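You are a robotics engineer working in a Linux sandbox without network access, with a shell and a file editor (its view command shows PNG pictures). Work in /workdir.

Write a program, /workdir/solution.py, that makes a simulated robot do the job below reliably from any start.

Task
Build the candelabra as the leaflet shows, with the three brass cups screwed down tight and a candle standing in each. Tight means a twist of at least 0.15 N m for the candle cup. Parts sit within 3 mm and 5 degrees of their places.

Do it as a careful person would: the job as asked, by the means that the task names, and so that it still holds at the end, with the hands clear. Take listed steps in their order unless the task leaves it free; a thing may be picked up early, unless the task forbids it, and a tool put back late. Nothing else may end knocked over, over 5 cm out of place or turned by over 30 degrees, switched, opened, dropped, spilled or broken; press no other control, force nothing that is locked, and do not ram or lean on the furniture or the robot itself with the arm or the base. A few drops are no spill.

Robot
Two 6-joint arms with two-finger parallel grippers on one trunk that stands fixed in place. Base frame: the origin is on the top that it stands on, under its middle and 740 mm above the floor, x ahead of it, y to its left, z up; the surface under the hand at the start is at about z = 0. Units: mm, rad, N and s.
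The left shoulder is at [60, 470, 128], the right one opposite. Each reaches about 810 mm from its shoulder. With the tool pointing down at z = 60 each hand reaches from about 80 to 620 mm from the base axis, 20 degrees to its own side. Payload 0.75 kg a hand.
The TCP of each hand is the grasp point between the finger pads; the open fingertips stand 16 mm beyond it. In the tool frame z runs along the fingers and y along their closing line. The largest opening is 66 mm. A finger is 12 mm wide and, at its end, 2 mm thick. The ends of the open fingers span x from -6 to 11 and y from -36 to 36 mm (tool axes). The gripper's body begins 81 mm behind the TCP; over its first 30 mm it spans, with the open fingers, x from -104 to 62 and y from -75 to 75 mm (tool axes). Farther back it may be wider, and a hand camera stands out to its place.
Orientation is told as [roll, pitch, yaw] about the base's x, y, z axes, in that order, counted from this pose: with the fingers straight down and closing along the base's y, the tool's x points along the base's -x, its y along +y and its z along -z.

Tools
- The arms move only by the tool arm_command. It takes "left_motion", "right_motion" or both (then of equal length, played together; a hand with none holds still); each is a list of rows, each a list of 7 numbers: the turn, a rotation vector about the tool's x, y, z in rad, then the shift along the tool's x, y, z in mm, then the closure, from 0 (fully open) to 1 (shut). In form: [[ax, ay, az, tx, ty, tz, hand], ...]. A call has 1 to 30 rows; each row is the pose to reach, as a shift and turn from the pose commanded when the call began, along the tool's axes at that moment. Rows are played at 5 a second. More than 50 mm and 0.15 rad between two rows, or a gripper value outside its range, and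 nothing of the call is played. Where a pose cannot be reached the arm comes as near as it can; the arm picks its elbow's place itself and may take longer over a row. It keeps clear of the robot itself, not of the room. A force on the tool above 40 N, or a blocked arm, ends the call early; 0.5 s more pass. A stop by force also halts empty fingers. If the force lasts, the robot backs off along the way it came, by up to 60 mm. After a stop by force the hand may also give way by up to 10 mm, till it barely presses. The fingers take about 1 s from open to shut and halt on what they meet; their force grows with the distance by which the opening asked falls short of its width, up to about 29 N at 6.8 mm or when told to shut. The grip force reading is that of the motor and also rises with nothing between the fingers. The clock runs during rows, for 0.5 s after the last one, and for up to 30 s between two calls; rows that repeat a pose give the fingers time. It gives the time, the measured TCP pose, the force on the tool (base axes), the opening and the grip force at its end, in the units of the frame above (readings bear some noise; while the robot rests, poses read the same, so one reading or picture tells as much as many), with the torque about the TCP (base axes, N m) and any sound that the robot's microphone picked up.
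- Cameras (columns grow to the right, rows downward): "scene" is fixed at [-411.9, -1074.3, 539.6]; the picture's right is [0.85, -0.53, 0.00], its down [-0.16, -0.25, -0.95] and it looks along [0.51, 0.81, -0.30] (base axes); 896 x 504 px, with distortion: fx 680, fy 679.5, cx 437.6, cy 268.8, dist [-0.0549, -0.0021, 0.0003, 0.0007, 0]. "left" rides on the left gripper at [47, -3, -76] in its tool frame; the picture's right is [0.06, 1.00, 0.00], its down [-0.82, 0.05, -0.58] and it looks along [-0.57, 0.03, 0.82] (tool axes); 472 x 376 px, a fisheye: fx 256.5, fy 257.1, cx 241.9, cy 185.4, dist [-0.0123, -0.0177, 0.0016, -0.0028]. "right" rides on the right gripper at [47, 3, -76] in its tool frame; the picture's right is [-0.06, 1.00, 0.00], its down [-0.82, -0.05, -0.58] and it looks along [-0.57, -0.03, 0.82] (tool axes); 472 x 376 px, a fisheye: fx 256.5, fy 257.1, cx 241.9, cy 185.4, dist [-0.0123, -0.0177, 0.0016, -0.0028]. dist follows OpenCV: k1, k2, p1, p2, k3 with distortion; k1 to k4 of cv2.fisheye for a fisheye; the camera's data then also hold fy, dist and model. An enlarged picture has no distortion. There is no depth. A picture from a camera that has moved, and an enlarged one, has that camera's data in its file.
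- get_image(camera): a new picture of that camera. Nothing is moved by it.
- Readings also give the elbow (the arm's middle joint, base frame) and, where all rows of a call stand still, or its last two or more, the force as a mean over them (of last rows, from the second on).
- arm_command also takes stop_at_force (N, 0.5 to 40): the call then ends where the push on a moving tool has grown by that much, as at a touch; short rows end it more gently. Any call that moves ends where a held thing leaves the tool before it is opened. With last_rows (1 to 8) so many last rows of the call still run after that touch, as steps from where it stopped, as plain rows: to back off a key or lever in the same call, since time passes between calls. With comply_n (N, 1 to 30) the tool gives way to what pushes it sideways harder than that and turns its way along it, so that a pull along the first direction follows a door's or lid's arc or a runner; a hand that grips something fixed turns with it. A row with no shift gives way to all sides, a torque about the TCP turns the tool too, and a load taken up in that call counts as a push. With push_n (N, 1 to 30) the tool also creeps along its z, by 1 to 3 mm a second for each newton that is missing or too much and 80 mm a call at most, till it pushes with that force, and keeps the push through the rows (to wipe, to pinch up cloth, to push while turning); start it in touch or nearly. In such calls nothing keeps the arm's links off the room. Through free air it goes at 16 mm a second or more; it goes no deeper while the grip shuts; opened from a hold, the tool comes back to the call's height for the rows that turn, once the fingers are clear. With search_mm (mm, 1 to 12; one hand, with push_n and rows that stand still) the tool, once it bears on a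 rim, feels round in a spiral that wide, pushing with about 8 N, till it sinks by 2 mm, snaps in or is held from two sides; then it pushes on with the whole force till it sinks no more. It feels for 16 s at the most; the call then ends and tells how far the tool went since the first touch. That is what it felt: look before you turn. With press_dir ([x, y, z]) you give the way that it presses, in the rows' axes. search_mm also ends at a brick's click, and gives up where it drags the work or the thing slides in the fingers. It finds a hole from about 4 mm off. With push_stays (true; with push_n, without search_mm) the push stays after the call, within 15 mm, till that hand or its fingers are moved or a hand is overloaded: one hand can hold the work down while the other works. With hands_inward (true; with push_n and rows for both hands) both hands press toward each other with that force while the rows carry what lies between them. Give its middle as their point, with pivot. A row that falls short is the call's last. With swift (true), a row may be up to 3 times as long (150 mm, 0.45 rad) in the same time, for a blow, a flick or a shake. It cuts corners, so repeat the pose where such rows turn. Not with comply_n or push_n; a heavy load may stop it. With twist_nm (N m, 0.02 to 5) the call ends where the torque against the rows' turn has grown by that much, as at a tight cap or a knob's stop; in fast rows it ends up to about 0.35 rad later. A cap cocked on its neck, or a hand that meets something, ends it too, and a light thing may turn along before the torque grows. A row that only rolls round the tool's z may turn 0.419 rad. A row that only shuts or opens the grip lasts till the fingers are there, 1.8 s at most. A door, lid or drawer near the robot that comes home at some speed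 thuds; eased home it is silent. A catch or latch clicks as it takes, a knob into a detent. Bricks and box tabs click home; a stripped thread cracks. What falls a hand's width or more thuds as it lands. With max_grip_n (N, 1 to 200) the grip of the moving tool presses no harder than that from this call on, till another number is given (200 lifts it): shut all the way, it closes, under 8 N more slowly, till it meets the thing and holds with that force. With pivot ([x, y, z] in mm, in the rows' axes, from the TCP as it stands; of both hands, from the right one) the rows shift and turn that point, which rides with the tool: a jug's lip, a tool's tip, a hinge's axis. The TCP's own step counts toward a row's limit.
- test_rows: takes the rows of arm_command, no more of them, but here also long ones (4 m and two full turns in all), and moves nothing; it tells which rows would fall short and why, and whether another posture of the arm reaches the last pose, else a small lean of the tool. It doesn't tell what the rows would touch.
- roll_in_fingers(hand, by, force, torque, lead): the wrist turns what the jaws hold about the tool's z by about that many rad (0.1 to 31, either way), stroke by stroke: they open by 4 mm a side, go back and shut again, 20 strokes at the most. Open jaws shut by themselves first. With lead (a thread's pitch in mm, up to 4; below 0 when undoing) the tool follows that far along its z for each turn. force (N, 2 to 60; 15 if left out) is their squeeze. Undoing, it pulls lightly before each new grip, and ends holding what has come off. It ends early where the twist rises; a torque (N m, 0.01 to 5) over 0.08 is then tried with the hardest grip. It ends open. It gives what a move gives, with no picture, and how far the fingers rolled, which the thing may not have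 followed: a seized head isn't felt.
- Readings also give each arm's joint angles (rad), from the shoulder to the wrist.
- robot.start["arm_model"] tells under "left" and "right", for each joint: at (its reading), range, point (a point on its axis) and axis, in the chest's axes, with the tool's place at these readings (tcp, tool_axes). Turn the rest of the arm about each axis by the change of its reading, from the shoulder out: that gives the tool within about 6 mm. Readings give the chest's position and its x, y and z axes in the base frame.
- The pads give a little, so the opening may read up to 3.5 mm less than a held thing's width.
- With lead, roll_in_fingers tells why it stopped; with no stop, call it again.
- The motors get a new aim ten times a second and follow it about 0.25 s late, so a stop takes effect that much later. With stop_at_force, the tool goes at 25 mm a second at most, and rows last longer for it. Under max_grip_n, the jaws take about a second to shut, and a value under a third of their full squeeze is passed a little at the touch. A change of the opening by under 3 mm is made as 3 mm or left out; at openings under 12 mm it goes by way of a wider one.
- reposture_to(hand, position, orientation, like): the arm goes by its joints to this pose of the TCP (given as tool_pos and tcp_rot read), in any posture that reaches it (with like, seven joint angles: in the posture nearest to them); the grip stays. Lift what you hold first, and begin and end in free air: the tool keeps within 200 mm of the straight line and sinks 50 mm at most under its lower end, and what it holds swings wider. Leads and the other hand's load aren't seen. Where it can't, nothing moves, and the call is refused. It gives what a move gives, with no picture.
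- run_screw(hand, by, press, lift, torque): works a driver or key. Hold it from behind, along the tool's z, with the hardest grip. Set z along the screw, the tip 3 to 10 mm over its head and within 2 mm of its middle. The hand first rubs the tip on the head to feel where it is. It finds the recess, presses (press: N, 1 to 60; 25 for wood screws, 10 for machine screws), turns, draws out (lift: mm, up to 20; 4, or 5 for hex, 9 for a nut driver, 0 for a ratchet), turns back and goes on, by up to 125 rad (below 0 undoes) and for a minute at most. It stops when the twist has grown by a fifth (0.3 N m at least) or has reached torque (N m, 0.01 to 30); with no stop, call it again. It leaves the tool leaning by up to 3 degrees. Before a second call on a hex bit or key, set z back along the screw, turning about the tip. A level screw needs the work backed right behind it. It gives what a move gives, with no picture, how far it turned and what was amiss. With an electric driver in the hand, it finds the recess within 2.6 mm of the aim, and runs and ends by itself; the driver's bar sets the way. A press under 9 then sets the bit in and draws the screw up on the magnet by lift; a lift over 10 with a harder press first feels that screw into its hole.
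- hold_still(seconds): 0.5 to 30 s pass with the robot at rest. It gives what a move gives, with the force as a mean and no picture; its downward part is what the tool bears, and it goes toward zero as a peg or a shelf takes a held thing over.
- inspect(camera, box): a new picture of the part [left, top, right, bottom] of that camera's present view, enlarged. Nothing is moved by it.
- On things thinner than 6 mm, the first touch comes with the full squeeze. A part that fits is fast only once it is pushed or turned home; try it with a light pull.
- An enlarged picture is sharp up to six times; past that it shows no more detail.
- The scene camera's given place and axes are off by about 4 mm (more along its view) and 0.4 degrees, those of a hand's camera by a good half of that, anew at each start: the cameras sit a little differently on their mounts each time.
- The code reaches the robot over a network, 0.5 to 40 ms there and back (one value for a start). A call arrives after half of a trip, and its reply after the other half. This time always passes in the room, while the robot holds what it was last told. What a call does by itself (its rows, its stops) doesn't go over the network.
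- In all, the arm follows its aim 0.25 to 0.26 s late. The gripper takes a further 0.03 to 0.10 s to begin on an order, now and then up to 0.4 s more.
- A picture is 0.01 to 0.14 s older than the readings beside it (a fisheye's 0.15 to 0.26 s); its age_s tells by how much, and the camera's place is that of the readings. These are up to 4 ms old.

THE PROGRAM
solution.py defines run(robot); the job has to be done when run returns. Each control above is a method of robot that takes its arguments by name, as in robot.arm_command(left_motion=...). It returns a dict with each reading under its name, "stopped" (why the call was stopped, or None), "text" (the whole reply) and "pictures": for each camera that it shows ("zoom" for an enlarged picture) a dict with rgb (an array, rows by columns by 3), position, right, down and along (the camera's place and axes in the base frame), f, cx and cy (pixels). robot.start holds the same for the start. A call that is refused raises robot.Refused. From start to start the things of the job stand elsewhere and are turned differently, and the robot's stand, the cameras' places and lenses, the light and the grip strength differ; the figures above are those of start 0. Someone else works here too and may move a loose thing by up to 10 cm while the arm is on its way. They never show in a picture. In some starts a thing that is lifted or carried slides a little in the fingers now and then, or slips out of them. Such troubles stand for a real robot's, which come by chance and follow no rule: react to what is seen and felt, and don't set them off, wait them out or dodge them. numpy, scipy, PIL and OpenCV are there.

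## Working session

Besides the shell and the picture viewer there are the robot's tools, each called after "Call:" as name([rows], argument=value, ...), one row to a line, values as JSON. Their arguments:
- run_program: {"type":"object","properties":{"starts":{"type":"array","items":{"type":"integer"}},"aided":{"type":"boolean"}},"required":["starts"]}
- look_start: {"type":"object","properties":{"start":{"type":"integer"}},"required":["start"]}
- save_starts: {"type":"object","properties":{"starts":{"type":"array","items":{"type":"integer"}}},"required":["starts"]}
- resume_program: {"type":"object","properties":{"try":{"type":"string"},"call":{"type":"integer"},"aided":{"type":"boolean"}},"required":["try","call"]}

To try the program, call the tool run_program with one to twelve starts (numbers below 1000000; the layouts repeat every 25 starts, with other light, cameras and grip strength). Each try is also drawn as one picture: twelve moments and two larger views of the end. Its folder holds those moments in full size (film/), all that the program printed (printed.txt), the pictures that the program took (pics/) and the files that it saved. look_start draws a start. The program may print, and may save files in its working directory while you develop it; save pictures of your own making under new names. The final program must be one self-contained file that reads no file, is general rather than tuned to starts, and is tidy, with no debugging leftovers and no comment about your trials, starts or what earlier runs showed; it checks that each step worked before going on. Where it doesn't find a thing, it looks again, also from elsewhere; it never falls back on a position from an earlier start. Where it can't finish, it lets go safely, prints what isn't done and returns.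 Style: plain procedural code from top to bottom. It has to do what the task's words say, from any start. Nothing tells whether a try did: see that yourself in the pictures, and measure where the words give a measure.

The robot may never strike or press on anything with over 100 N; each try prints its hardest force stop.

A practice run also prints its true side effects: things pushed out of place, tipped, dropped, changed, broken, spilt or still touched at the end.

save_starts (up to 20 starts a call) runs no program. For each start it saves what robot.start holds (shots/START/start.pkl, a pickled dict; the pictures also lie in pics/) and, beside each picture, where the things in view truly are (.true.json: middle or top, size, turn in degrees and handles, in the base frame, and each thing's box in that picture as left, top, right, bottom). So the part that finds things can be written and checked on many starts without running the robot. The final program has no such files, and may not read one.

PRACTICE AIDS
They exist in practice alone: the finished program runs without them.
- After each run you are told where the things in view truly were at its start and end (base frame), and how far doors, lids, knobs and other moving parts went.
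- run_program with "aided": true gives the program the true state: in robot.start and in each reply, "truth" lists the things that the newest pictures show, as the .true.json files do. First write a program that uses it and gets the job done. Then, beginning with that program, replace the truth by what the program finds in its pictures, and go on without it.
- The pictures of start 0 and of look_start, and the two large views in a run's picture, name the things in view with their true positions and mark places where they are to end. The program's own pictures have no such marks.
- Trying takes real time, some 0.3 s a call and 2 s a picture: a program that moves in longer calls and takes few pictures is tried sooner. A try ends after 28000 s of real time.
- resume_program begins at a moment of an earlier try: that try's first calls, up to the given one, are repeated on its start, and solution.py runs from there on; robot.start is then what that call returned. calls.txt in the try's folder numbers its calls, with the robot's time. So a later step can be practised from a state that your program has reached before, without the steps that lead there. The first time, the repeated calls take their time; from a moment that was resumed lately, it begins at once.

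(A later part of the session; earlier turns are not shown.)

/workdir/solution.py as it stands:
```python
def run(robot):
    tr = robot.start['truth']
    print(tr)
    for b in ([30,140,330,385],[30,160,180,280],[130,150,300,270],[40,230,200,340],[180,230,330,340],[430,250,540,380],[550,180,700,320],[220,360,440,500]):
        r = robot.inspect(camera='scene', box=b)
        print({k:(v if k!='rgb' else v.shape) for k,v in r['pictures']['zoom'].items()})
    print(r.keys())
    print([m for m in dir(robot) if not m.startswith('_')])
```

Call:
run_program(starts=[2], aided=true)

```text
start 2: the program ran to its end; ended at 0 s after 8 calls; force stops 0; side effects: none; picture: runs/004_start2/film.png
truly, at the start (base frame, mm): candelabra foot middle [281.0, 79.0, 83.0], turned -75.0 degrees; china stem middle [245.0, -250.0, 50.0], turned 180.0 degrees; brass collar middle [267.0, -345.0, 19.0], turned -164.0 degrees; brass arm middle [320.0, -310.0, 42.0], turned -90.0 degrees; drip pan middle [248.0, 435.0, 19.0], turned 180.0 degrees; dinner candle middle [415.0, -285.0, 78.0], turned 180.0 degrees; drip pan middle [248.0, 350.0, 19.0], turned 180.0 degrees; dinner candle middle [415.0, -345.0, 78.0], turned 180.0 degrees; drip pan middle [275.0, 271.0, 19.0], turned -178.0 degrees; dinner candle middle [415.0, -405.0, 78.0], turned 180.0 degrees; candle cup middle [332.0, 435.0, 30.0], turned 180.0 degrees; candle cup middle [332.0, 350.0, 30.0], turned 180.0 degrees; candle cup middle [332.0, 265.0, 30.0], turned 180.0 degrees; leaflet middle [662.0, 374.0, 133.0], turned -89.0 degrees
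truly, at the end (base frame, mm): candelabra foot middle [281.0, 79.0, 83.0], turned -75.0 degrees; china stem middle [245.0, -250.0, 50.0], turned 180.0 degrees; brass collar middle [267.0, -345.0, 19.0], turned -164.0 degrees; brass arm middle [320.0, -310.0, 42.0], turned -90.0 degrees; drip pan middle [248.0, 435.0, 19.0], turned 180.0 degrees; dinner candle middle [415.0, -285.0, 78.0], turned 180.0 degrees; drip pan middle [248.0, 350.0, 19.0], turned 180.0 degrees; dinner candle middle [415.0, -345.0, 78.0], turned 180.0 degrees; drip pan middle [275.0, 271.0, 19.0], turned -178.0 degrees; dinner candle middle [415.0, -405.0, 78.0], turned 180.0 degrees; candle cup middle [332.0, 435.0, 30.0], turned 180.0 degrees; candle cup middle [332.0, 350.0, 30.0], turned 180.0 degrees; candle cup middle [332.0, 265.0, 30.0], turned 180.0 degrees; leaflet middle [662.0, 374.0, 133.0], turned -89.0 degrees
, 'tilt': 0, 'foot_top_z': [12.0, 48.0]}, {'name': 'candle cup', 'centre': [332.0, 265.0, 30.0], 'size': [30.0, 30.0, 36.0], 'yaw': 180.0, 'tilt': 0, 'foot_top_z': [12.0, 48.0]}, {'name': 'leaflet', 'centre': [662.0, 374.0, 133.0], 'size': [420.0, 193.0, 265.0], 'yaw': -89.0, 'tilt': 0, 'foot_top_z': [0.0, 265.0]}]
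{'position': array([-376.1,  726.4,  562.6]), 'right': array([-0.6457, -0.7636,  0.    ]), 'down': array([-0.3093,  0.2615, -0.9143]), 'along': array([ 0.6981, -0.5904, -0.405 ]), 'f': 1369.3, 'cx': 977.2, 'cy': 266.0, 'age_s': 0.088, 'rgb': (506, 896, 3)}
{'position': array([-376.1,  726.4,  562.6]), 'right': array([-0.6457, -0.7636,  0.    ]), 'down': array([-0.3093,  0.2615, -0.9143]), 'along': array([ 0.6981, -0.5904, -0.405 ]), 'f': 2794.7, 'cx': 1840.1, 'cy': 458.5, 'age_s': 0.061, 'rgb': (506, 896, 3)}
{'position': array([-376.1,  726.4,  562.6]), 'right': array([-0.6457, -0.7636,  0.    ]), 'down': array([-0.3093,  0.2615, -0.9143]), 'along': array([ 0.6981, -0.5904, -0.405 ]), 'f': 2821.1, 'cx': 1381.7, 'cy': 500.4, 'age_s': 0.091, 'rgb': (506, 896, 3)}
{'position': array([-376.1,  726.4,  562.6]), 'right': array([-0.6457, -0.7636,  0.    ]), 'down': array([-0.3093,  0.2615, -0.9143]), 'along': array([ 0.6981, -0.5904, -0.405 ]), 'f': 3056.3, 'cx': 1899.3, 'cy': 178.5, 'age_s': 0.055, 'rgb': (506, 896, 3)}
{'position': array([-376.1,  726.4,  562.6]), 'right': array([-0.6457, -0.7636,  0.    ]), 'down': array([-0.3093,  0.2615, -0.9143]), 'along': array([ 0.6981, -0.5904, -0.405 ]), 'f': 3095.4, 'cx': 1285.1, 'cy': 178.4, 'age_s': 0.085, 'rgb': (506, 896, 3)}
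{'position': array([-376.1,  726.4,  562.6]), 'right': array([-0.6457, -0.7636,  0.    ]), 'down': array([-0.3093,  0.2615, -0.9143]), 'along': array([ 0.6981, -0.5904, -0.405 ]), 'f': 2637.2, 'cx': 263.6, 'cy': 73.0, 'age_s': 0.105, 'rgb': (506, 896, 3)}
{'position': array([-376.1,  726.4,  562.6]), 'right': array([-0.6457, -0.7636,  0.    ]), 'down': array([-0.3093,  0.2615, -0.9143]), 'along': array([ 0.6981, -0.5904, -0.405 ]), 'f': 2434.0, 'cx': -227.1, 'cy': 320.8, 'age_s': 0.068, 'rgb': (506, 896, 3)}
{'position': array([-376.1,  726.4,  562.6]), 'right': array([-0.6457, -0.7636,  0.    ]), 'down': array([-0.3093,  0.2615, -0.9143]), 'along': array([ 0.6981, -0.5904, -0.405 ]), 'f': 2405.4, 'cx': 833.6, 'cy': -323.2, 'age_s': 0.108, 'rgb': (506, 896, 3)}
dict_keys(['stopped', 'text', '3.54 times; it has an f, cx and cy of its own', 'truth', 'pictures'])
['Refused', 'start']
```

```bash
cd /workdir; ls -R runs/004_start2; cat runs/004_start2/calls.txt; python3 - <<'E'
from PIL import Image
import glob
fs=sorted(glob.glob('runs/004_start2/pics/*zoom*.png'))
print(fs)
W=Image.new('RGB',(896*2,506*2))
for i,f in enumerate(fs[1:5]): W.paste(Image.open(f),((i%2)*896,(i//2)*506))
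W.save('dev/a.png')
W=Image.new('RGB',(896*2,506*2))
for i,f in enumerate([fs[0]]+fs[5:]): W.paste(Image.open(f),((i%2)*896,(i//2)*506))
W.save('dev/b.png')
E
```

```text
runs/004_start2:
calls.txt
film
film.png
pics
printed.txt
solution.py

runs/004_start2/film:
00_0s.png
01_0s.png
02_0s.png
03_0s.png
04_0s.png
05_0s.png
06_0s.png
07_0s.png
08_0s.png
09_0s.png
10_0s.png
11_0s.png

runs/004_start2/pics:
000_left.json
000_left.png
000_right.json
000_right.png
000_scene.json
000_scene.png
001_zoom.json
001_zoom.png
002_zoom.json
002_zoom.png
003_zoom.json
003_zoom.png
004_zoom.json
004_zoom.png
005_zoom.json
005_zoom.png
006_zoom.json
006_zoom.png
007_zoom.json
007_zoom.png
008_zoom.json
008_zoom.png
1 0.1 s inspect
2 0.1 s inspect
3 0.1 s inspect
4 0.1 s inspect
5 0.2 s inspect
6 0.2 s inspect
7 0.2 s inspect
8 0.3 s inspect
['runs/004_start2/pics/001_zoom.png', 'runs/004_start2/pics/002_zoom.png', 'runs/004_start2/pics/003_zoom.png', 'runs/004_start2/pics/004_zoom.png', 'runs/004_start2/pics/005_zoom.png', 'runs/004_start2/pics/006_zoom.png', 'runs/004_start2/pics/007_zoom.png', 'runs/004_start2/pics/008_zoom.png']
```

View /workdir/dev/a.png

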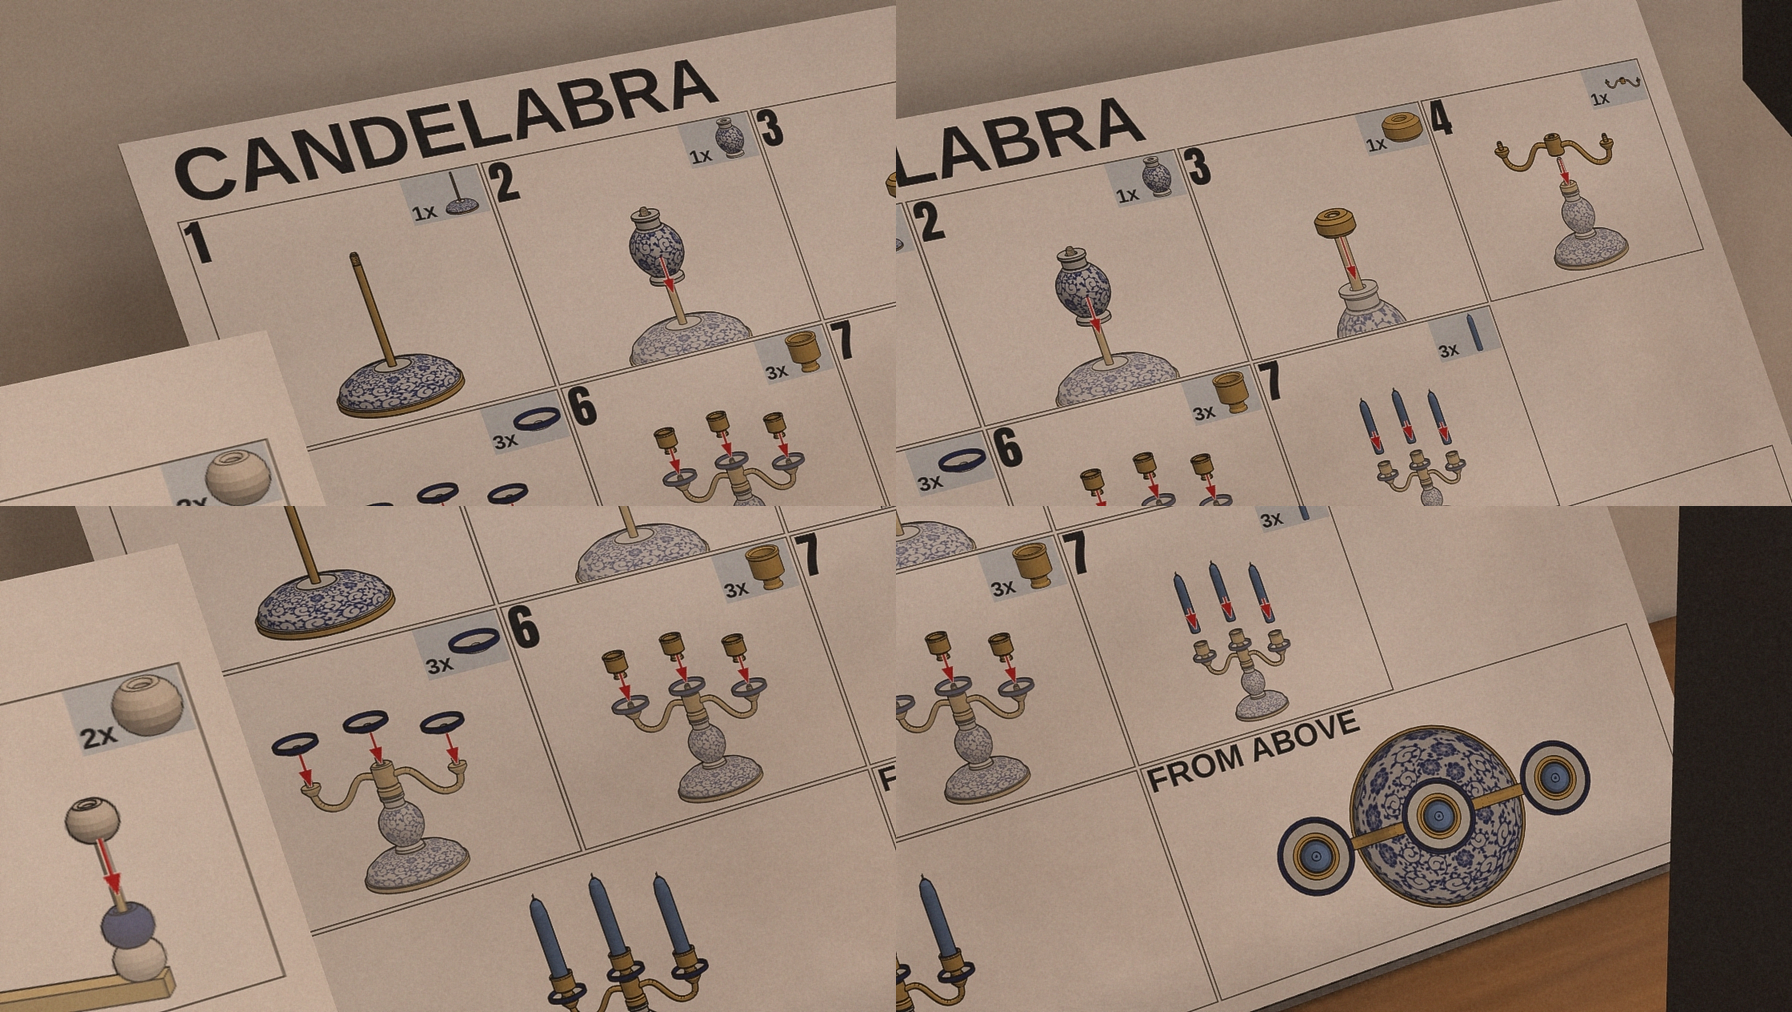

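View /workdir/dev/b.png

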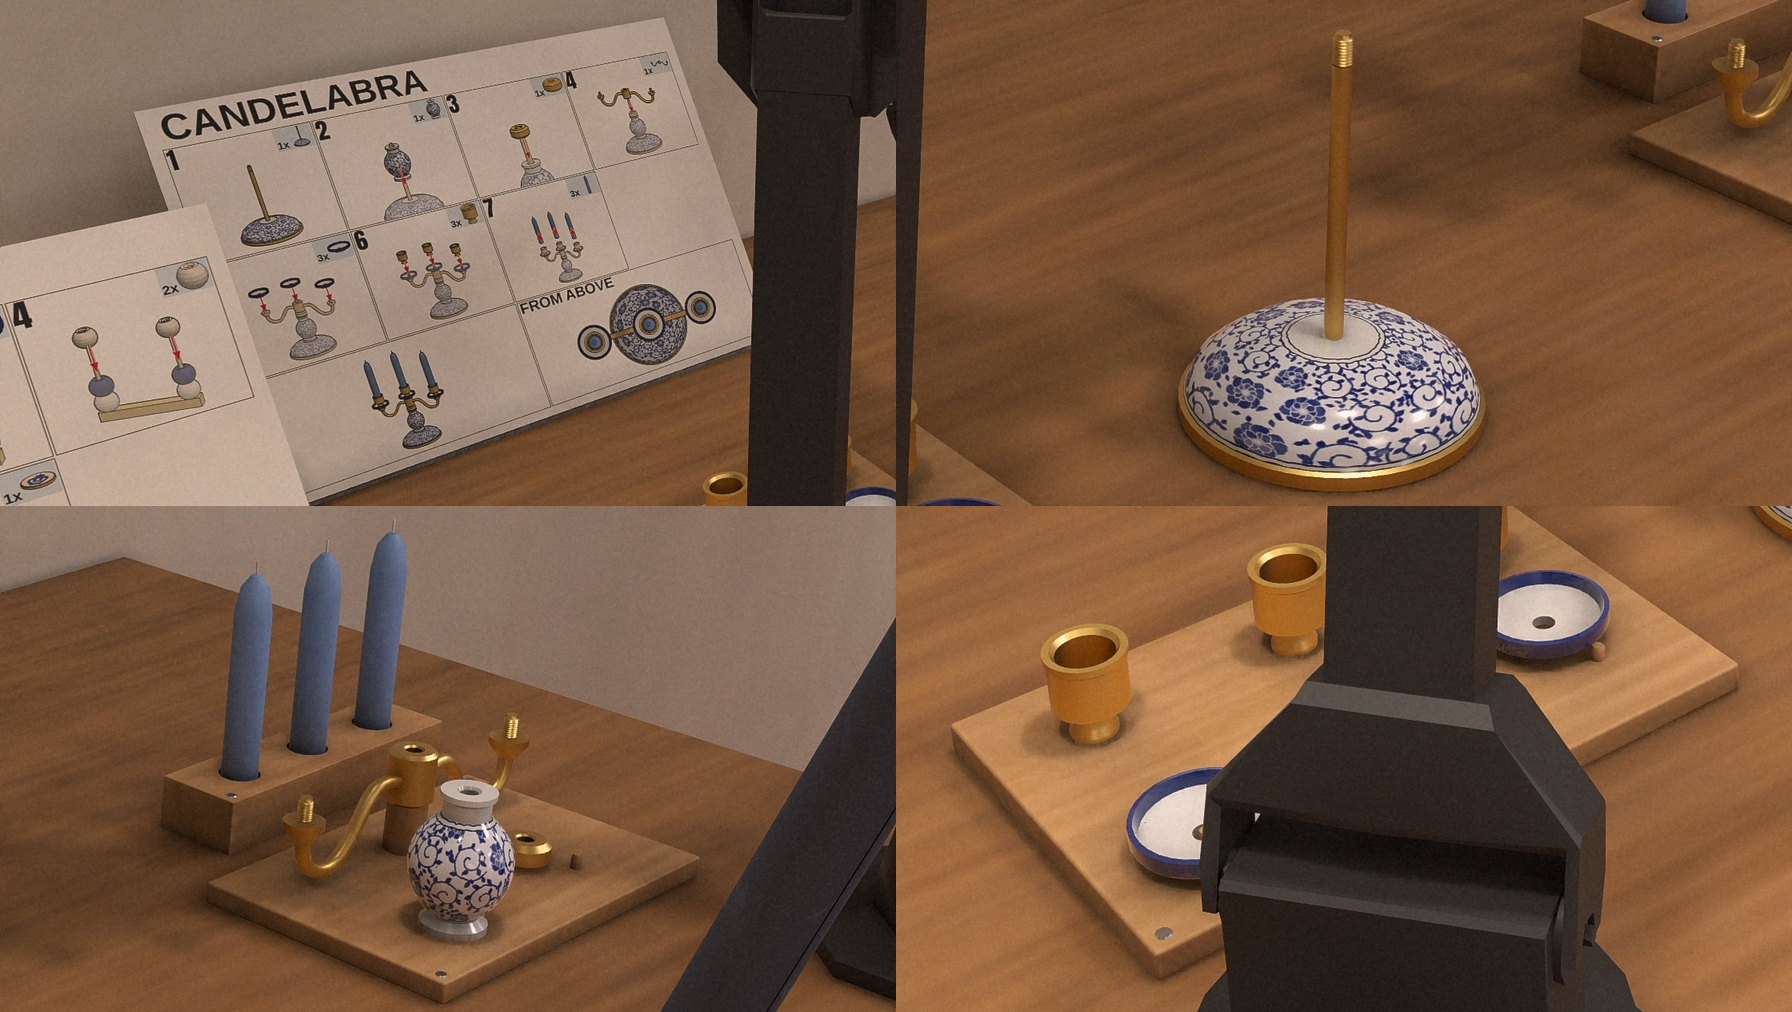

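```bash
cd /workdir
cat > dev/exp1.py <<'E'
import numpy as np, pickle, time, os
from scipy.spatial.transform import Rotation as Rot
R0=np.diag([-1.,1,-1])
def rot_of(rpy): return Rot.from_euler('xyz',rpy).as_matrix()@R0
def run(robot):
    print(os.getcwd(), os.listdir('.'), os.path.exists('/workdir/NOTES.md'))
    log=[]
    st={'r':robot.start}
    def pose(h): return np.array(st['r'][h+'_tool_pos']), rot_of(st['r'][h+'_tcp_rot'])
    cmd={h:(pose(h)[0],R0.copy()) for h in('left','right')}
    def go(h,p,R,g=0,step=30,hold=0):
        p0,Rc=cmd[h]
        d=Rc.T@(np.array(p)-p0); w=Rot.from_matrix(Rc.T@R).as_rotvec()
        n=int(max(1,np.ceil(np.linalg.norm(d)/step),np.ceil(np.linalg.norm(w)/0.12)))
        rows=[[*(w*(i+1)/n),*(d*(i+1)/n),g] for i in range(n)]
        rows+= [rows[-1]]*hold
        t=time.time()
        r=robot.arm_command(**{h+'_motion':[list(map(float,x)) for x in rows]})
        st['r']=r; cmd[h]=(np.array(p,float),R)
        q,Rq=pose(h)
        print(h,np.round(p,1),'err',np.round(q-p,1),np.round(np.degrees(Rot.from_matrix(Rq@R.T).as_rotvec()),2),'F',r[h+'_ft_force'],'t',r['t'],r['stopped'],'pics',list(r.get('pictures',{})),round(time.time()-t,2))
        return r
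    def snap(h):
        t=time.time()
        r=robot.get_image(camera=h)
        log.append(dict(h=h,pic=r['pictures'][h],read={k:v for k,v in st['r'].items() if k!='pictures'},truth=r.get('truth')))
    r=go('right',[280,-310,250],R0); print(r['text'])
    snap('right')
    for p,rpy in [([260,-310,200],[0,0,0]),([230,-280,160],[0,0,0]),([260,-310,200],[0,0,0.8]),([260,-310,200],[0,0,1.57]),([260,-310,200],[0,0,-0.8]),([260,-310,200],[0,0,0]),([300,-100,260],[0,0,0]),([280,0,260],[0,0,0])]:
        go('right',p,rot_of(rpy)); snap('right')
    go('right',[280,-150,260],R0)
    p=np.array([280,-150,260.])
    for ax in range(3):
        for s in [1]*6+[-1]*10+[1]*4:
            p=p.copy(); p[ax]+=s*1.0
            go('right',p,R0)
    for p,rpy in [([260,350,200],[0,0,0]),([260,350,140],[0,0,0]),([260,350,200],[0,0,-0.8]),([260,350,200],[0,0,0.8]),([260,350,260],[0,0,0]),([260,80,260],[0,0,0]),([230,80,220],[0,0,0])]:
        go('left',p,rot_of(rpy)); snap('left')
    pickle.dump(log,open('log.pkl','wb'))
E
cp dev/exp1.py solution.py
```

```text
(no output)
```

Call:
run_program(starts=[3], aided=true)

```text
start 3: the program ran to its end; ended at 76 s after 93 calls; force stops 0; side effects: none; picture: runs/005_start3/film.png
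truly, at the start (base frame, mm): candelabra foot middle [268.0, 102.0, 83.0], turned -89.0 degrees; china stem middle [245.0, -250.0, 50.0], turned 180.0 degrees; brass collar middle [264.0, -322.0, 19.0], turned 175.0 degrees; brass arm middle [320.0, -310.0, 42.0], turned -90.0 degrees; drip pan middle [248.0, 435.0, 19.0], turned 180.0 degrees; dinner candle middle [415.0, -285.0, 78.0], turned 180.0 degrees; drip pan middle [248.0, 350.0, 19.0], turned 180.0 degrees; dinner candle middle [415.0, -345.0, 78.0], turned 180.0 degrees; drip pan middle [248.0, 265.0, 19.0], turned 180.0 degrees; dinner candle middle [415.0, -405.0, 78.0], turned 180.0 degrees; candle cup middle [332.0, 435.0, 30.0], turned 180.0 degrees; candle cup middle [332.0, 350.0, 30.0], turned 180.0 degrees; candle cup middle [332.0, 265.0, 30.0], turned 180.0 degrees; leaflet middle [588.0, 347.0, 133.0], turned -75.0 degrees
truly, at the end (base frame, mm): candelabra foot middle [268.0, 102.0, 83.0], turned -89.0 degrees; china stem middle [245.0, -250.0, 50.0], turned 180.0 degrees; brass collar middle [264.0, -322.0, 19.0], turned 175.0 degrees; brass arm middle [320.0, -310.0, 42.0], turned -90.0 degrees; drip pan middle [248.0, 435.0, 19.0], turned 180.0 degrees; dinner candle middle [415.0, -285.0, 78.0], turned 180.0 degrees; drip pan middle [248.0, 350.0, 19.0], turned 180.0 degrees; dinner candle middle [415.0, -345.0, 78.0], turned 180.0 degrees; drip pan middle [248.0, 265.0, 19.0], turned 180.0 degrees; dinner candle middle [415.0, -405.0, 78.0], turned 180.0 degrees; candle cup middle [332.0, 435.0, 30.0], turned 180.0 degrees; candle cup middle [332.0, 350.0, 30.0], turned 180.0 degrees; candle cup middle [332.0, 265.0, 30.0], turned 180.0 degrees
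 [-0.92  0.68  0.35] F [-2.8, -5.3, -6.8] t 52.1 None pics [] 0.31
right [ 280. -150.  266.] err [  3.8 -17.6  -1.9] [-0.92  0.63  0.35] F [-3.5, -5.1, -6.1] t 52.9 None pics [] 0.35
right [ 280. -150.  265.] err [  3.9 -17.6  -0.8] [-0.92  0.63  0.35] F [-2.4, -2.8, -3.5] t 53.6 None pics [] 0.32
right [ 280. -150.  264.] err [  3.9 -17.5   0.3] [-0.92  0.63  0.35] F [-0.7, -1.7, 0.1] t 54.3 None pics [] 0.65
right [ 280. -150.  263.] err [  4.1 -17.1   1.3] [-0.8   0.51  0.29] F [1.1, 0.8, 2.1] t 55.0 None pics [] 0.33
right [ 280. -150.  262.] err [  4.2 -16.8   1.8] [-0.57  0.4   0.29] F [3.5, 5.9, 4.4] t 55.8 None pics [] 0.35
right [ 280. -150.  261.] err [  4.4 -16.6   2.1] [-0.57  0.4   0.4 ] F [3.4, 5.3, 4.4] t 56.5 None pics [] 0.38
right [ 280. -150.  260.] err [  4.6 -16.3   2.7] [-0.46  0.4   0.4 ] F [3.5, 3.7, 4.2] t 57.2 None pics [] 0.38
right [ 280. -150.  259.] err [  4.5 -16.4   2.3] [-0.57  0.4   0.4 ] F [4.2, 5.4, 4.7] t 57.9 None pics [] 0.37
right [ 280. -150.  258.] err [  4.4 -16.4   1.1] [-0.69  0.51  0.4 ] F [4.1, 5.3, 4.4] t 58.6 None pics [] 0.35
right [ 280. -150.  257.] err [  4.2 -16.1   0.6] [-0.69  0.51  0.4 ] F [4.6, 6.2, 5.0] t 59.4 None pics [] 0.6
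right [ 280. -150.  256.] err [  4.3 -16.4   0. ] [-0.8   0.51  0.4 ] F [4.1, 5.6, 4.3] t 60.1 None pics [] 0.36
right [ 280. -150.  257.] err [  4.3 -16.4  -1. ] [-0.8   0.63  0.41] F [3.9, 5.8, 3.7] t 60.8 None pics [] 0.36
right [ 280. -150.  258.] err [  4.3 -16.5  -2. ] [-0.8   0.63  0.41] F [1.8, 1.9, 0.7] t 61.5 None pics [] 0.38
right [ 280. -150.  259.] err [  4.1 -16.7  -3. ] [-0.8   0.63  0.41] F [1.3, 1.5, -1.0] t 62.3 None pics [] 0.35
right [ 280. -150.  260.] err [  3.8 -17.1  -4. ] [-0.98  0.68  0.41] F [-3.2, -4.2, -6.1] t 63.0 None pics [] 0.39
left [260 350 200] err [-0.2 -1.6  2.8] [ 0.52  0.63 -0.17] F [4.9, -4.0, 2.8] t 64.9 None pics [] 0.84
left [260 350 140] err [-0.3 -0.7  5.4] [ 0.11 -0.   -0.29] F [0.2, -0.4, 4.2] t 65.9 None pics [] 0.43
left [260 350 200] err [-0.7  0.8 -1.6] [0.54 0.93 0.23] F [1.4, -0.4, -4.8] t 67.8 None pics [] 0.87
left [260 350 200] err [-0.9  2.3  0.8] [ 0.36  0.93 -0.75] F [1.4, -1.0, -0.7] t 71.2 None pics [] 1.43
left [260 350 260] err [-0.6  2.2  0.3] [0.4  0.63 0.11] F [-3.1, 1.5, -4.7] t 73.1 None pics [] 0.78
left [260  80 260] err [-1.   3.4  0.2] [ 0.8   0.17 -0.29] F [-5.3, 9.4, -6.0] t 75.5 None pics [] 1.02
left [230  80 220] err [ 1.  -0.3 -6.7] [ 1.83  0.57 -0.3 ] F [5.8, -11.6, 3.0] t 76.4 None pics [] 0.45
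```

```bash
cd /workdir; ls runs/005_start3 ; cut -c1-200 runs/005_start3/printed.txt | head -85
```

```text
calls.txt
film
film.png
log.pkl
pics
printed.txt
solution.py
/workdir/runs/005_start3 ['.link', 'solution.py', 'printed.txt', 'pics'] True
right [ 280 -310  250] err [1.9 1.2 1. ] [-0.63  0.69  0.12] F [6.1, 5.1, 4.5] t 1.8 None pics [] 0.81
t: 1.8
left_tool_pos: [309.9, 170.1, 287.0]
left_tcp_rot: [0.012, 0.009, -0.004]
left_ft_force: [2.2, -0.8, 2.1]
left_torque: [0.09, 0.14, -0.04]
left_finger_gap: 65.9
left_grip_force: 0.0
left_joint angles: [0.876, 0.143, 0.0, 1.192, 0.0, 1.822, 0.871]
left_elbow: [125.0, 392.0, 416.9]
right_tool_pos: [281.9, -308.8, 251.0]
right_tcp_rot: [-0.011, 0.012, 0.002]
right_ft_force: [6.1, 5.1, 4.5]
right_torque: [-0.09, 0.18, 0.01]
right_finger_gap: 65.9
right_grip_force: 0.0
right_joint angles: [0.63, -0.267, 0.0, 1.778, 0.0, 1.648, 0.627]
right_elbow: [41.9, -483.1, 433.1]
right joints allow a turn about the tool's z of: [2.443, -3.665]
chest position: [0.1, 0.0, 128.0]
chest axes: [[1.0, 0.0, 0.0], [0.0, 1.0, 0.0], [0.0, 0.0, 1.0]]
right [ 260 -310  200] err [0.8 0.5 2. ] [-0.63  0.69  0.35] F [6.5, 4.5, 3.3] t 2.7 None pics [] 0.42
right [ 230 -280  160] err [ 1.4 -1.2  6.4] [-0.11 -0.    0.29] F [0.8, -0.6, 3.6] t 3.7 None pics [] 0.42
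right [ 260 -310  200] err [-1.5 -1.3 -2. ] [-0.87  1.    0.06] F [1.1, 0.8, -6.0] t 5.6 None pics [] 0.85
right [ 260 -310  200] err [-0.7 -2.   0.2] [-0.69  0.92 -0.06] F [2.1, 1.7, -0.1] t 7.7 None pics [] 0.97
right [ 260 -310  200] err [-0.7 -2.   0.7] [-0.76  0.78  0.17] F [2.4, 2.4, 0.0] t 12.2 None pics [] 1.96
right [ 260 -310  200] err [-0.7 -1.9  0.9] [-0.69  0.8   0.  ] F [1.9, 1.4, -2.1] t 14.2 None pics [] 0.8
right [ 300 -100  260] err [-1.1 -3.6  0.5] [-0.8   0.51  0.29] F [-6.5, -9.1, -7.0] t 16.3 None pics [] 0.95
right [280   0 260] err [  2.4 -16.9   1.3] [-0.4   0.23  0.4 ] F [-0.6, -1.1, 1.5] t 17.8 None pics [] 0.63
right [ 280 -150  260] err [  5.  -13.6  -0.7] [-1.2   0.8   0.18] F [7.2, 9.9, 6.0] t 19.5 None pics [] 0.75
right [ 281. -150.  260.] err [  3.6 -14.2  -1.4] [-1.21  0.91  0.3 ] F [5.1, 8.1, 4.1] t 20.2 None pics [] 0.31
right [ 282. -150.  260.] err [  3.6 -14.1  -1.6] [-1.09  0.8   0.29] F [6.5, 8.3, 4.6] t 21.0 None pics [] 0.33
right [ 283. -150.  260.] err [  3.5 -15.1  -1.5] [-1.09  0.8   0.29] F [5.1, 7.5, 3.5] t 21.7 None pics [] 0.31
right [ 284. -150.  260.] err [  3.3 -15.5  -1.7] [-1.09  0.8   0.41] F [5.3, 6.9, 3.8] t 22.4 None pics [] 0.33
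right [ 285. -150.  260.] err [  2.7 -15.8  -1.7] [-1.09  0.8   0.41] F [2.3, 2.8, 2.0] t 23.1 None pics [] 0.31
right [ 286. -150.  260.] err [  2.4 -16.4  -1.5] [-1.09  0.8   0.41] F [-1.0, -0.7, -2.6] t 23.9 None pics [] 0.58
right [ 285. -150.  260.] err [  3.5 -16.4  -1.4] [-1.09  0.68  0.41] F [-1.3, -1.4, -1.9] t 24.6 None pics [] 0.33
right [ 284. -150.  260.] err [  4.6 -16.2  -1.3] [-0.98  0.68  0.41] F [1.7, 4.1, 1.6] t 25.3 None pics [] 0.36
right [ 283. -150.  260.] err [  5.5 -16.   -1.4] [-0.98  0.68  0.41] F [5.9, 7.9, 5.1] t 26.1 None pics [] 0.35
right [ 282. -150.  260.] err [  5.8 -15.9  -2.4] [-1.09  0.8   0.29] F [7.6, 8.8, 4.6] t 26.8 None pics [] 0.33
right [ 281. -150.  260.] err [  6.2 -16.   -3.1] [-1.09  0.8   0.41] F [4.4, 7.3, 3.4] t 27.5 None pics [] 0.33
right [ 280. -150.  260.] err [  6.4 -15.3  -2.8] [-1.09  0.8   0.41] F [5.2, 7.1, 2.5] t 28.2 None pics [] 0.33
right [ 279. -150.  260.] err [  6.2 -15.2  -4.1] [-1.21  0.91  0.3 ] F [7.1, 10.2, 6.0] t 28.9 None pics [] 0.55
right [ 278. -150.  260.] err [  6.  -14.8  -3.9] [-1.21  0.91  0.3 ] F [7.6, 10.4, 5.5] t 29.7 None pics [] 0.32
right [ 277. -150.  260.] err [  5.9 -15.7  -4.4] [-1.21  0.91  0.3 ] F [7.5, 10.0, 5.2] t 30.4 None pics [] 0.31
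right [ 276. -150.  260.] err [  5.6 -15.4  -4.5] [-1.21  0.8   0.29] F [6.9, 9.7, 4.6] t 31.1 None pics [] 0.32
right [ 277. -150.  260.] err [  4.5 -15.5  -4.4] [-1.21  0.8   0.29] F [3.0, 3.6, -0.4] t 31.8 None pics [] 0.31
right [ 278. -150.  260.] err [  3.5 -15.5  -4.3] [-1.21  0.8   0.29] F [1.1, 2.0, -0.8] t 32.6 None pics [] 0.33
right [ 279. -150.  260.] err [  2.5 -15.5  -4.2] [-1.21  0.8   0.29] F [1.0, 2.9, -0.6] t 33.3 None pics [] 0.34
right [ 280. -150.  260.] err [  1.7 -15.9  -3.8] [-1.09  0.8   0.29] F [-3.2, -3.4, -4.9] t 34.0 None pics [] 0.56
right [ 280. -149.  260.] err [  1.9 -17.   -3.6] [-1.09  0.8   0.29] F [-1.9, -0.8, -4.1] t 34.7 None pics [] 0.31
right [ 280. -148.  260.] err [  2.4 -17.4  -2.5] [-0.86  0.57  0.29] F [-3.0, -4.9, -5.8] t 35.5 None pics [] 0.33
right [ 280. -147.  260.] err [  2.7 -17.8  -0.3] [-0.69  0.51  0.29] F [-3.4, -5.4, -5.2] t 36.2 None pics [] 0.33
right [ 280. -146.  260.] err [  3.1 -18.4   0.5] [-0.63  0.4   0.29] F [-5.4, -7.9, -5.9] t 36.9 None pics [] 0.32
right [ 280. -145.  260.] err [  2.7 -18.4   0.4] [-0.63  0.4   0.29] F [-5.6, -8.3, -6.0] t 37.6 None pics [] 0.32
right [ 280. -144.  260.] err [  2.8 -19.3   0.5] [-0.63  0.4   0.29] F [-4.8, -7.8, -5.6] t 38.4 None pics [] 0.32
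right [ 280. -145.  260.] err [  2.9 -18.    0.6] [-0.63  0.4   0.29] F [-6.2, -8.4, -6.2] t 39.1 None pics [] 0.6
right [ 280. -146.  260.] err [  2.9 -17.    0.7] [-0.52  0.4   0.29] F [-3.7, -5.3, -3.3] t 39.8 None pics [] 0.32
right [ 280. -147.  260.] err [  3.  -15.9   0.8] [-0.52  0.4   0.29] F [-0.8, -1.6, -1.6] t 40.5 None pics [] 0.32
right [ 280. -148.  260.] err [  3.  -15.    0.8] [-0.52  0.4   0.29] F [1.4, 2.0, 0.7] t 41.3 None pics [] 0.37
right [ 280. -149.  260.] err [  2.9 -14.    0.7] [-0.57  0.4   0.29] F [3.4, 5.4, 4.5] t 42.0 None pics [] 0.36
right [ 280. -150.  260.] err [  3.9 -14.2  -0.1] [-0.69  0.51  0.35] F [4.9, 6.9, 4.5] t 42.7 None pics [] 0.35
right [ 280. -151.  260.] err [  3.7 -14.   -0.8] [-0.8   0.51  0.29] F [5.5, 7.1, 4.8] t 43.4 None pics [] 0.35
right [ 280. -152.  260.] err [  3.6 -14.2  -2.2] [-1.03  0.68  0.29] F [6.3, 9.2, 5.5] t 44.2 None pics [] 0.59
right [ 280. -153.  260.] err [  3.6 -14.5  -3.6] [-1.21  0.91  0.3 ] F [6.7, 10.7, 4.4] t 44.9 None pics [] 0.37
right [ 280. -154.  260.] err [  4.6 -14.3  -3.7] [-1.21  0.86  0.41] F [7.6, 10.8, 4.9] t 45.6 None pics [] 0.38
right [ 280. -153.  260.] err [  4.6 -15.3  -3.7] [-1.21  0.86  0.41] F [7.0, 9.1, 4.6] t 46.3 None pics [] 0.36
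right [ 280. -152.  260.] err [  4.6 -16.3  -3.7] [-1.21  0.86  0.41] F [1.9, 1.9, 0.1] t 47.1 None pics [] 0.37
right [ 280. -151.  260.] err [  3.7 -16.8  -3.6] [-1.21  0.8   0.41] F [-0.3, 0.1, -2.2] t 47.8 None pics [] 0.39
right [ 280. -150.  260.] err [  3.7 -17.7  -3.4] [-1.09  0.8   0.29] F [-1.9, -2.1, -3.2] t 48.5 None pics [] 0.35
right [ 280. -150.  261.] err [  3.8 -17.6  -3.8] [-1.09  0.8   0.29] F [-1.9, -3.4, -5.4] t 49.2 None pics [] 0.6
right [ 280. -150.  262.] err [  3.7 -17.6  -3.3] [-1.03  0.68  0.35] F [-2.2, -3.8, -5.8] t 50.0 None pics [] 0.31
right [ 280. -150.  263.] err [  3.8 -17.6  -2.6] [-1.03  0.68  0.35] F [-2.4, -4.1, -5.7] t 50.7 None pics [] 0.33
right [ 280. -150.  264.] err [  3.8 -17.7  -2.4] [-0.92  0.68  0.35] F [-2.5, -4.7, -6.0] t 51.4 None pics [] 0.33
right [ 280. -150.  265.] err [  3.5 -17.5  -2.4] [-0.92  0.68  0.35] F [-2.8, -5.3, -6.8] t 52.1 None pics [] 0.31
right [ 280. -150.  266.] err [  3.8 -17.6  -1.9] [-0.92  0.63  0.35] F [-3.5, -5.1, -6.1] t 52.9 None pics [] 0.35
right [ 280. -150.  265.] err [  3.9 -17.6  -0.8] [-0.92  0.63  0.35] F [-2.4, -2.8, -3.5] t 53.6 None pics [] 0.32
right [ 280. -150.  264.] err [  3.9 -17.5   0.3] [-0.92  0.63  0.35] F [-0.7, -1.7, 0.1] t 54.3 None pics [] 0.65
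right [ 280. -150.  263.] err [  4.1 -17.1   1.3] [-0.8   0.51  0.29] F [1.1, 0.8, 2.1] t 55.0 None pics [] 0.33
right [ 280. -150.  262.] err [  4.2 -16.8   1.8] [-0.57  0.4   0.29] F [3.5, 5.9, 4.4] t 55.8 None pics [] 0.35
right [ 280. -150.  261.] err [  4.4 -16.6   2.1] [-0.57  0.4   0.4 ] F [3.4, 5.3, 4.4] t 56.5 None pics [] 0.38
right [ 280. -150.  260.] err [  4.6 -16.3   2.7] [-0.46  0.4   0.4 ] F [3.5, 3.7, 4.2] t 57.2 None pics [] 0.38
right [ 280. -150.  259.] err [  4.5 -16.4   2.3] [-0.57  0.4   0.4 ] F [4.2, 5.4, 4.7] t 57.9 None pics [] 0.37
right [ 280. -150.  258.] err [  4.4 -16.4   1.1] [-0.69  0.51  0.4 ] F [4.1, 5.3, 4.4] t 58.6 None pics [] 0.35
```

```bash
cd /workdir; cat > dev/mont.py <<'E'
import sys
from PIL import Image, ImageDraw
def mont(files,out,cols=3,w=None,label=True):
    ims=[Image.open(f).convert('RGB') if isinstance(f,str) else Image.fromarray(f) for f in files]
    if w: ims=[im.resize((w,int(im.height*w/im.width)),Image.LANCZOS) for im in ims]
    W=max(i.width for i in ims); H=max(i.height for i in ims)
    rows=(len(ims)+cols-1)//cols
    M=Image.new('RGB',(W*cols,H*rows))
    for k,im in enumerate(ims):
        M.paste(im,((k%cols)*W,(k//cols)*H))
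        if label: ImageDraw.Draw(M).text(((k%cols)*W+3,(k//cols)*H+3),files[k].split('/')[-1] if isinstance(files[k],str) else str(k),fill=(0,255,0))
    M.save(out)
if __name__=='__main__':
    mont(sys.argv[4:],sys.argv[1],int(sys.argv[2]),int(sys.argv[3]) or None)
E
python3 dev/mont.py dev/a.png 4 0 $(ls runs/005_start3/pics/*.png | grep -v 000_)
```

```text
(no output)
```

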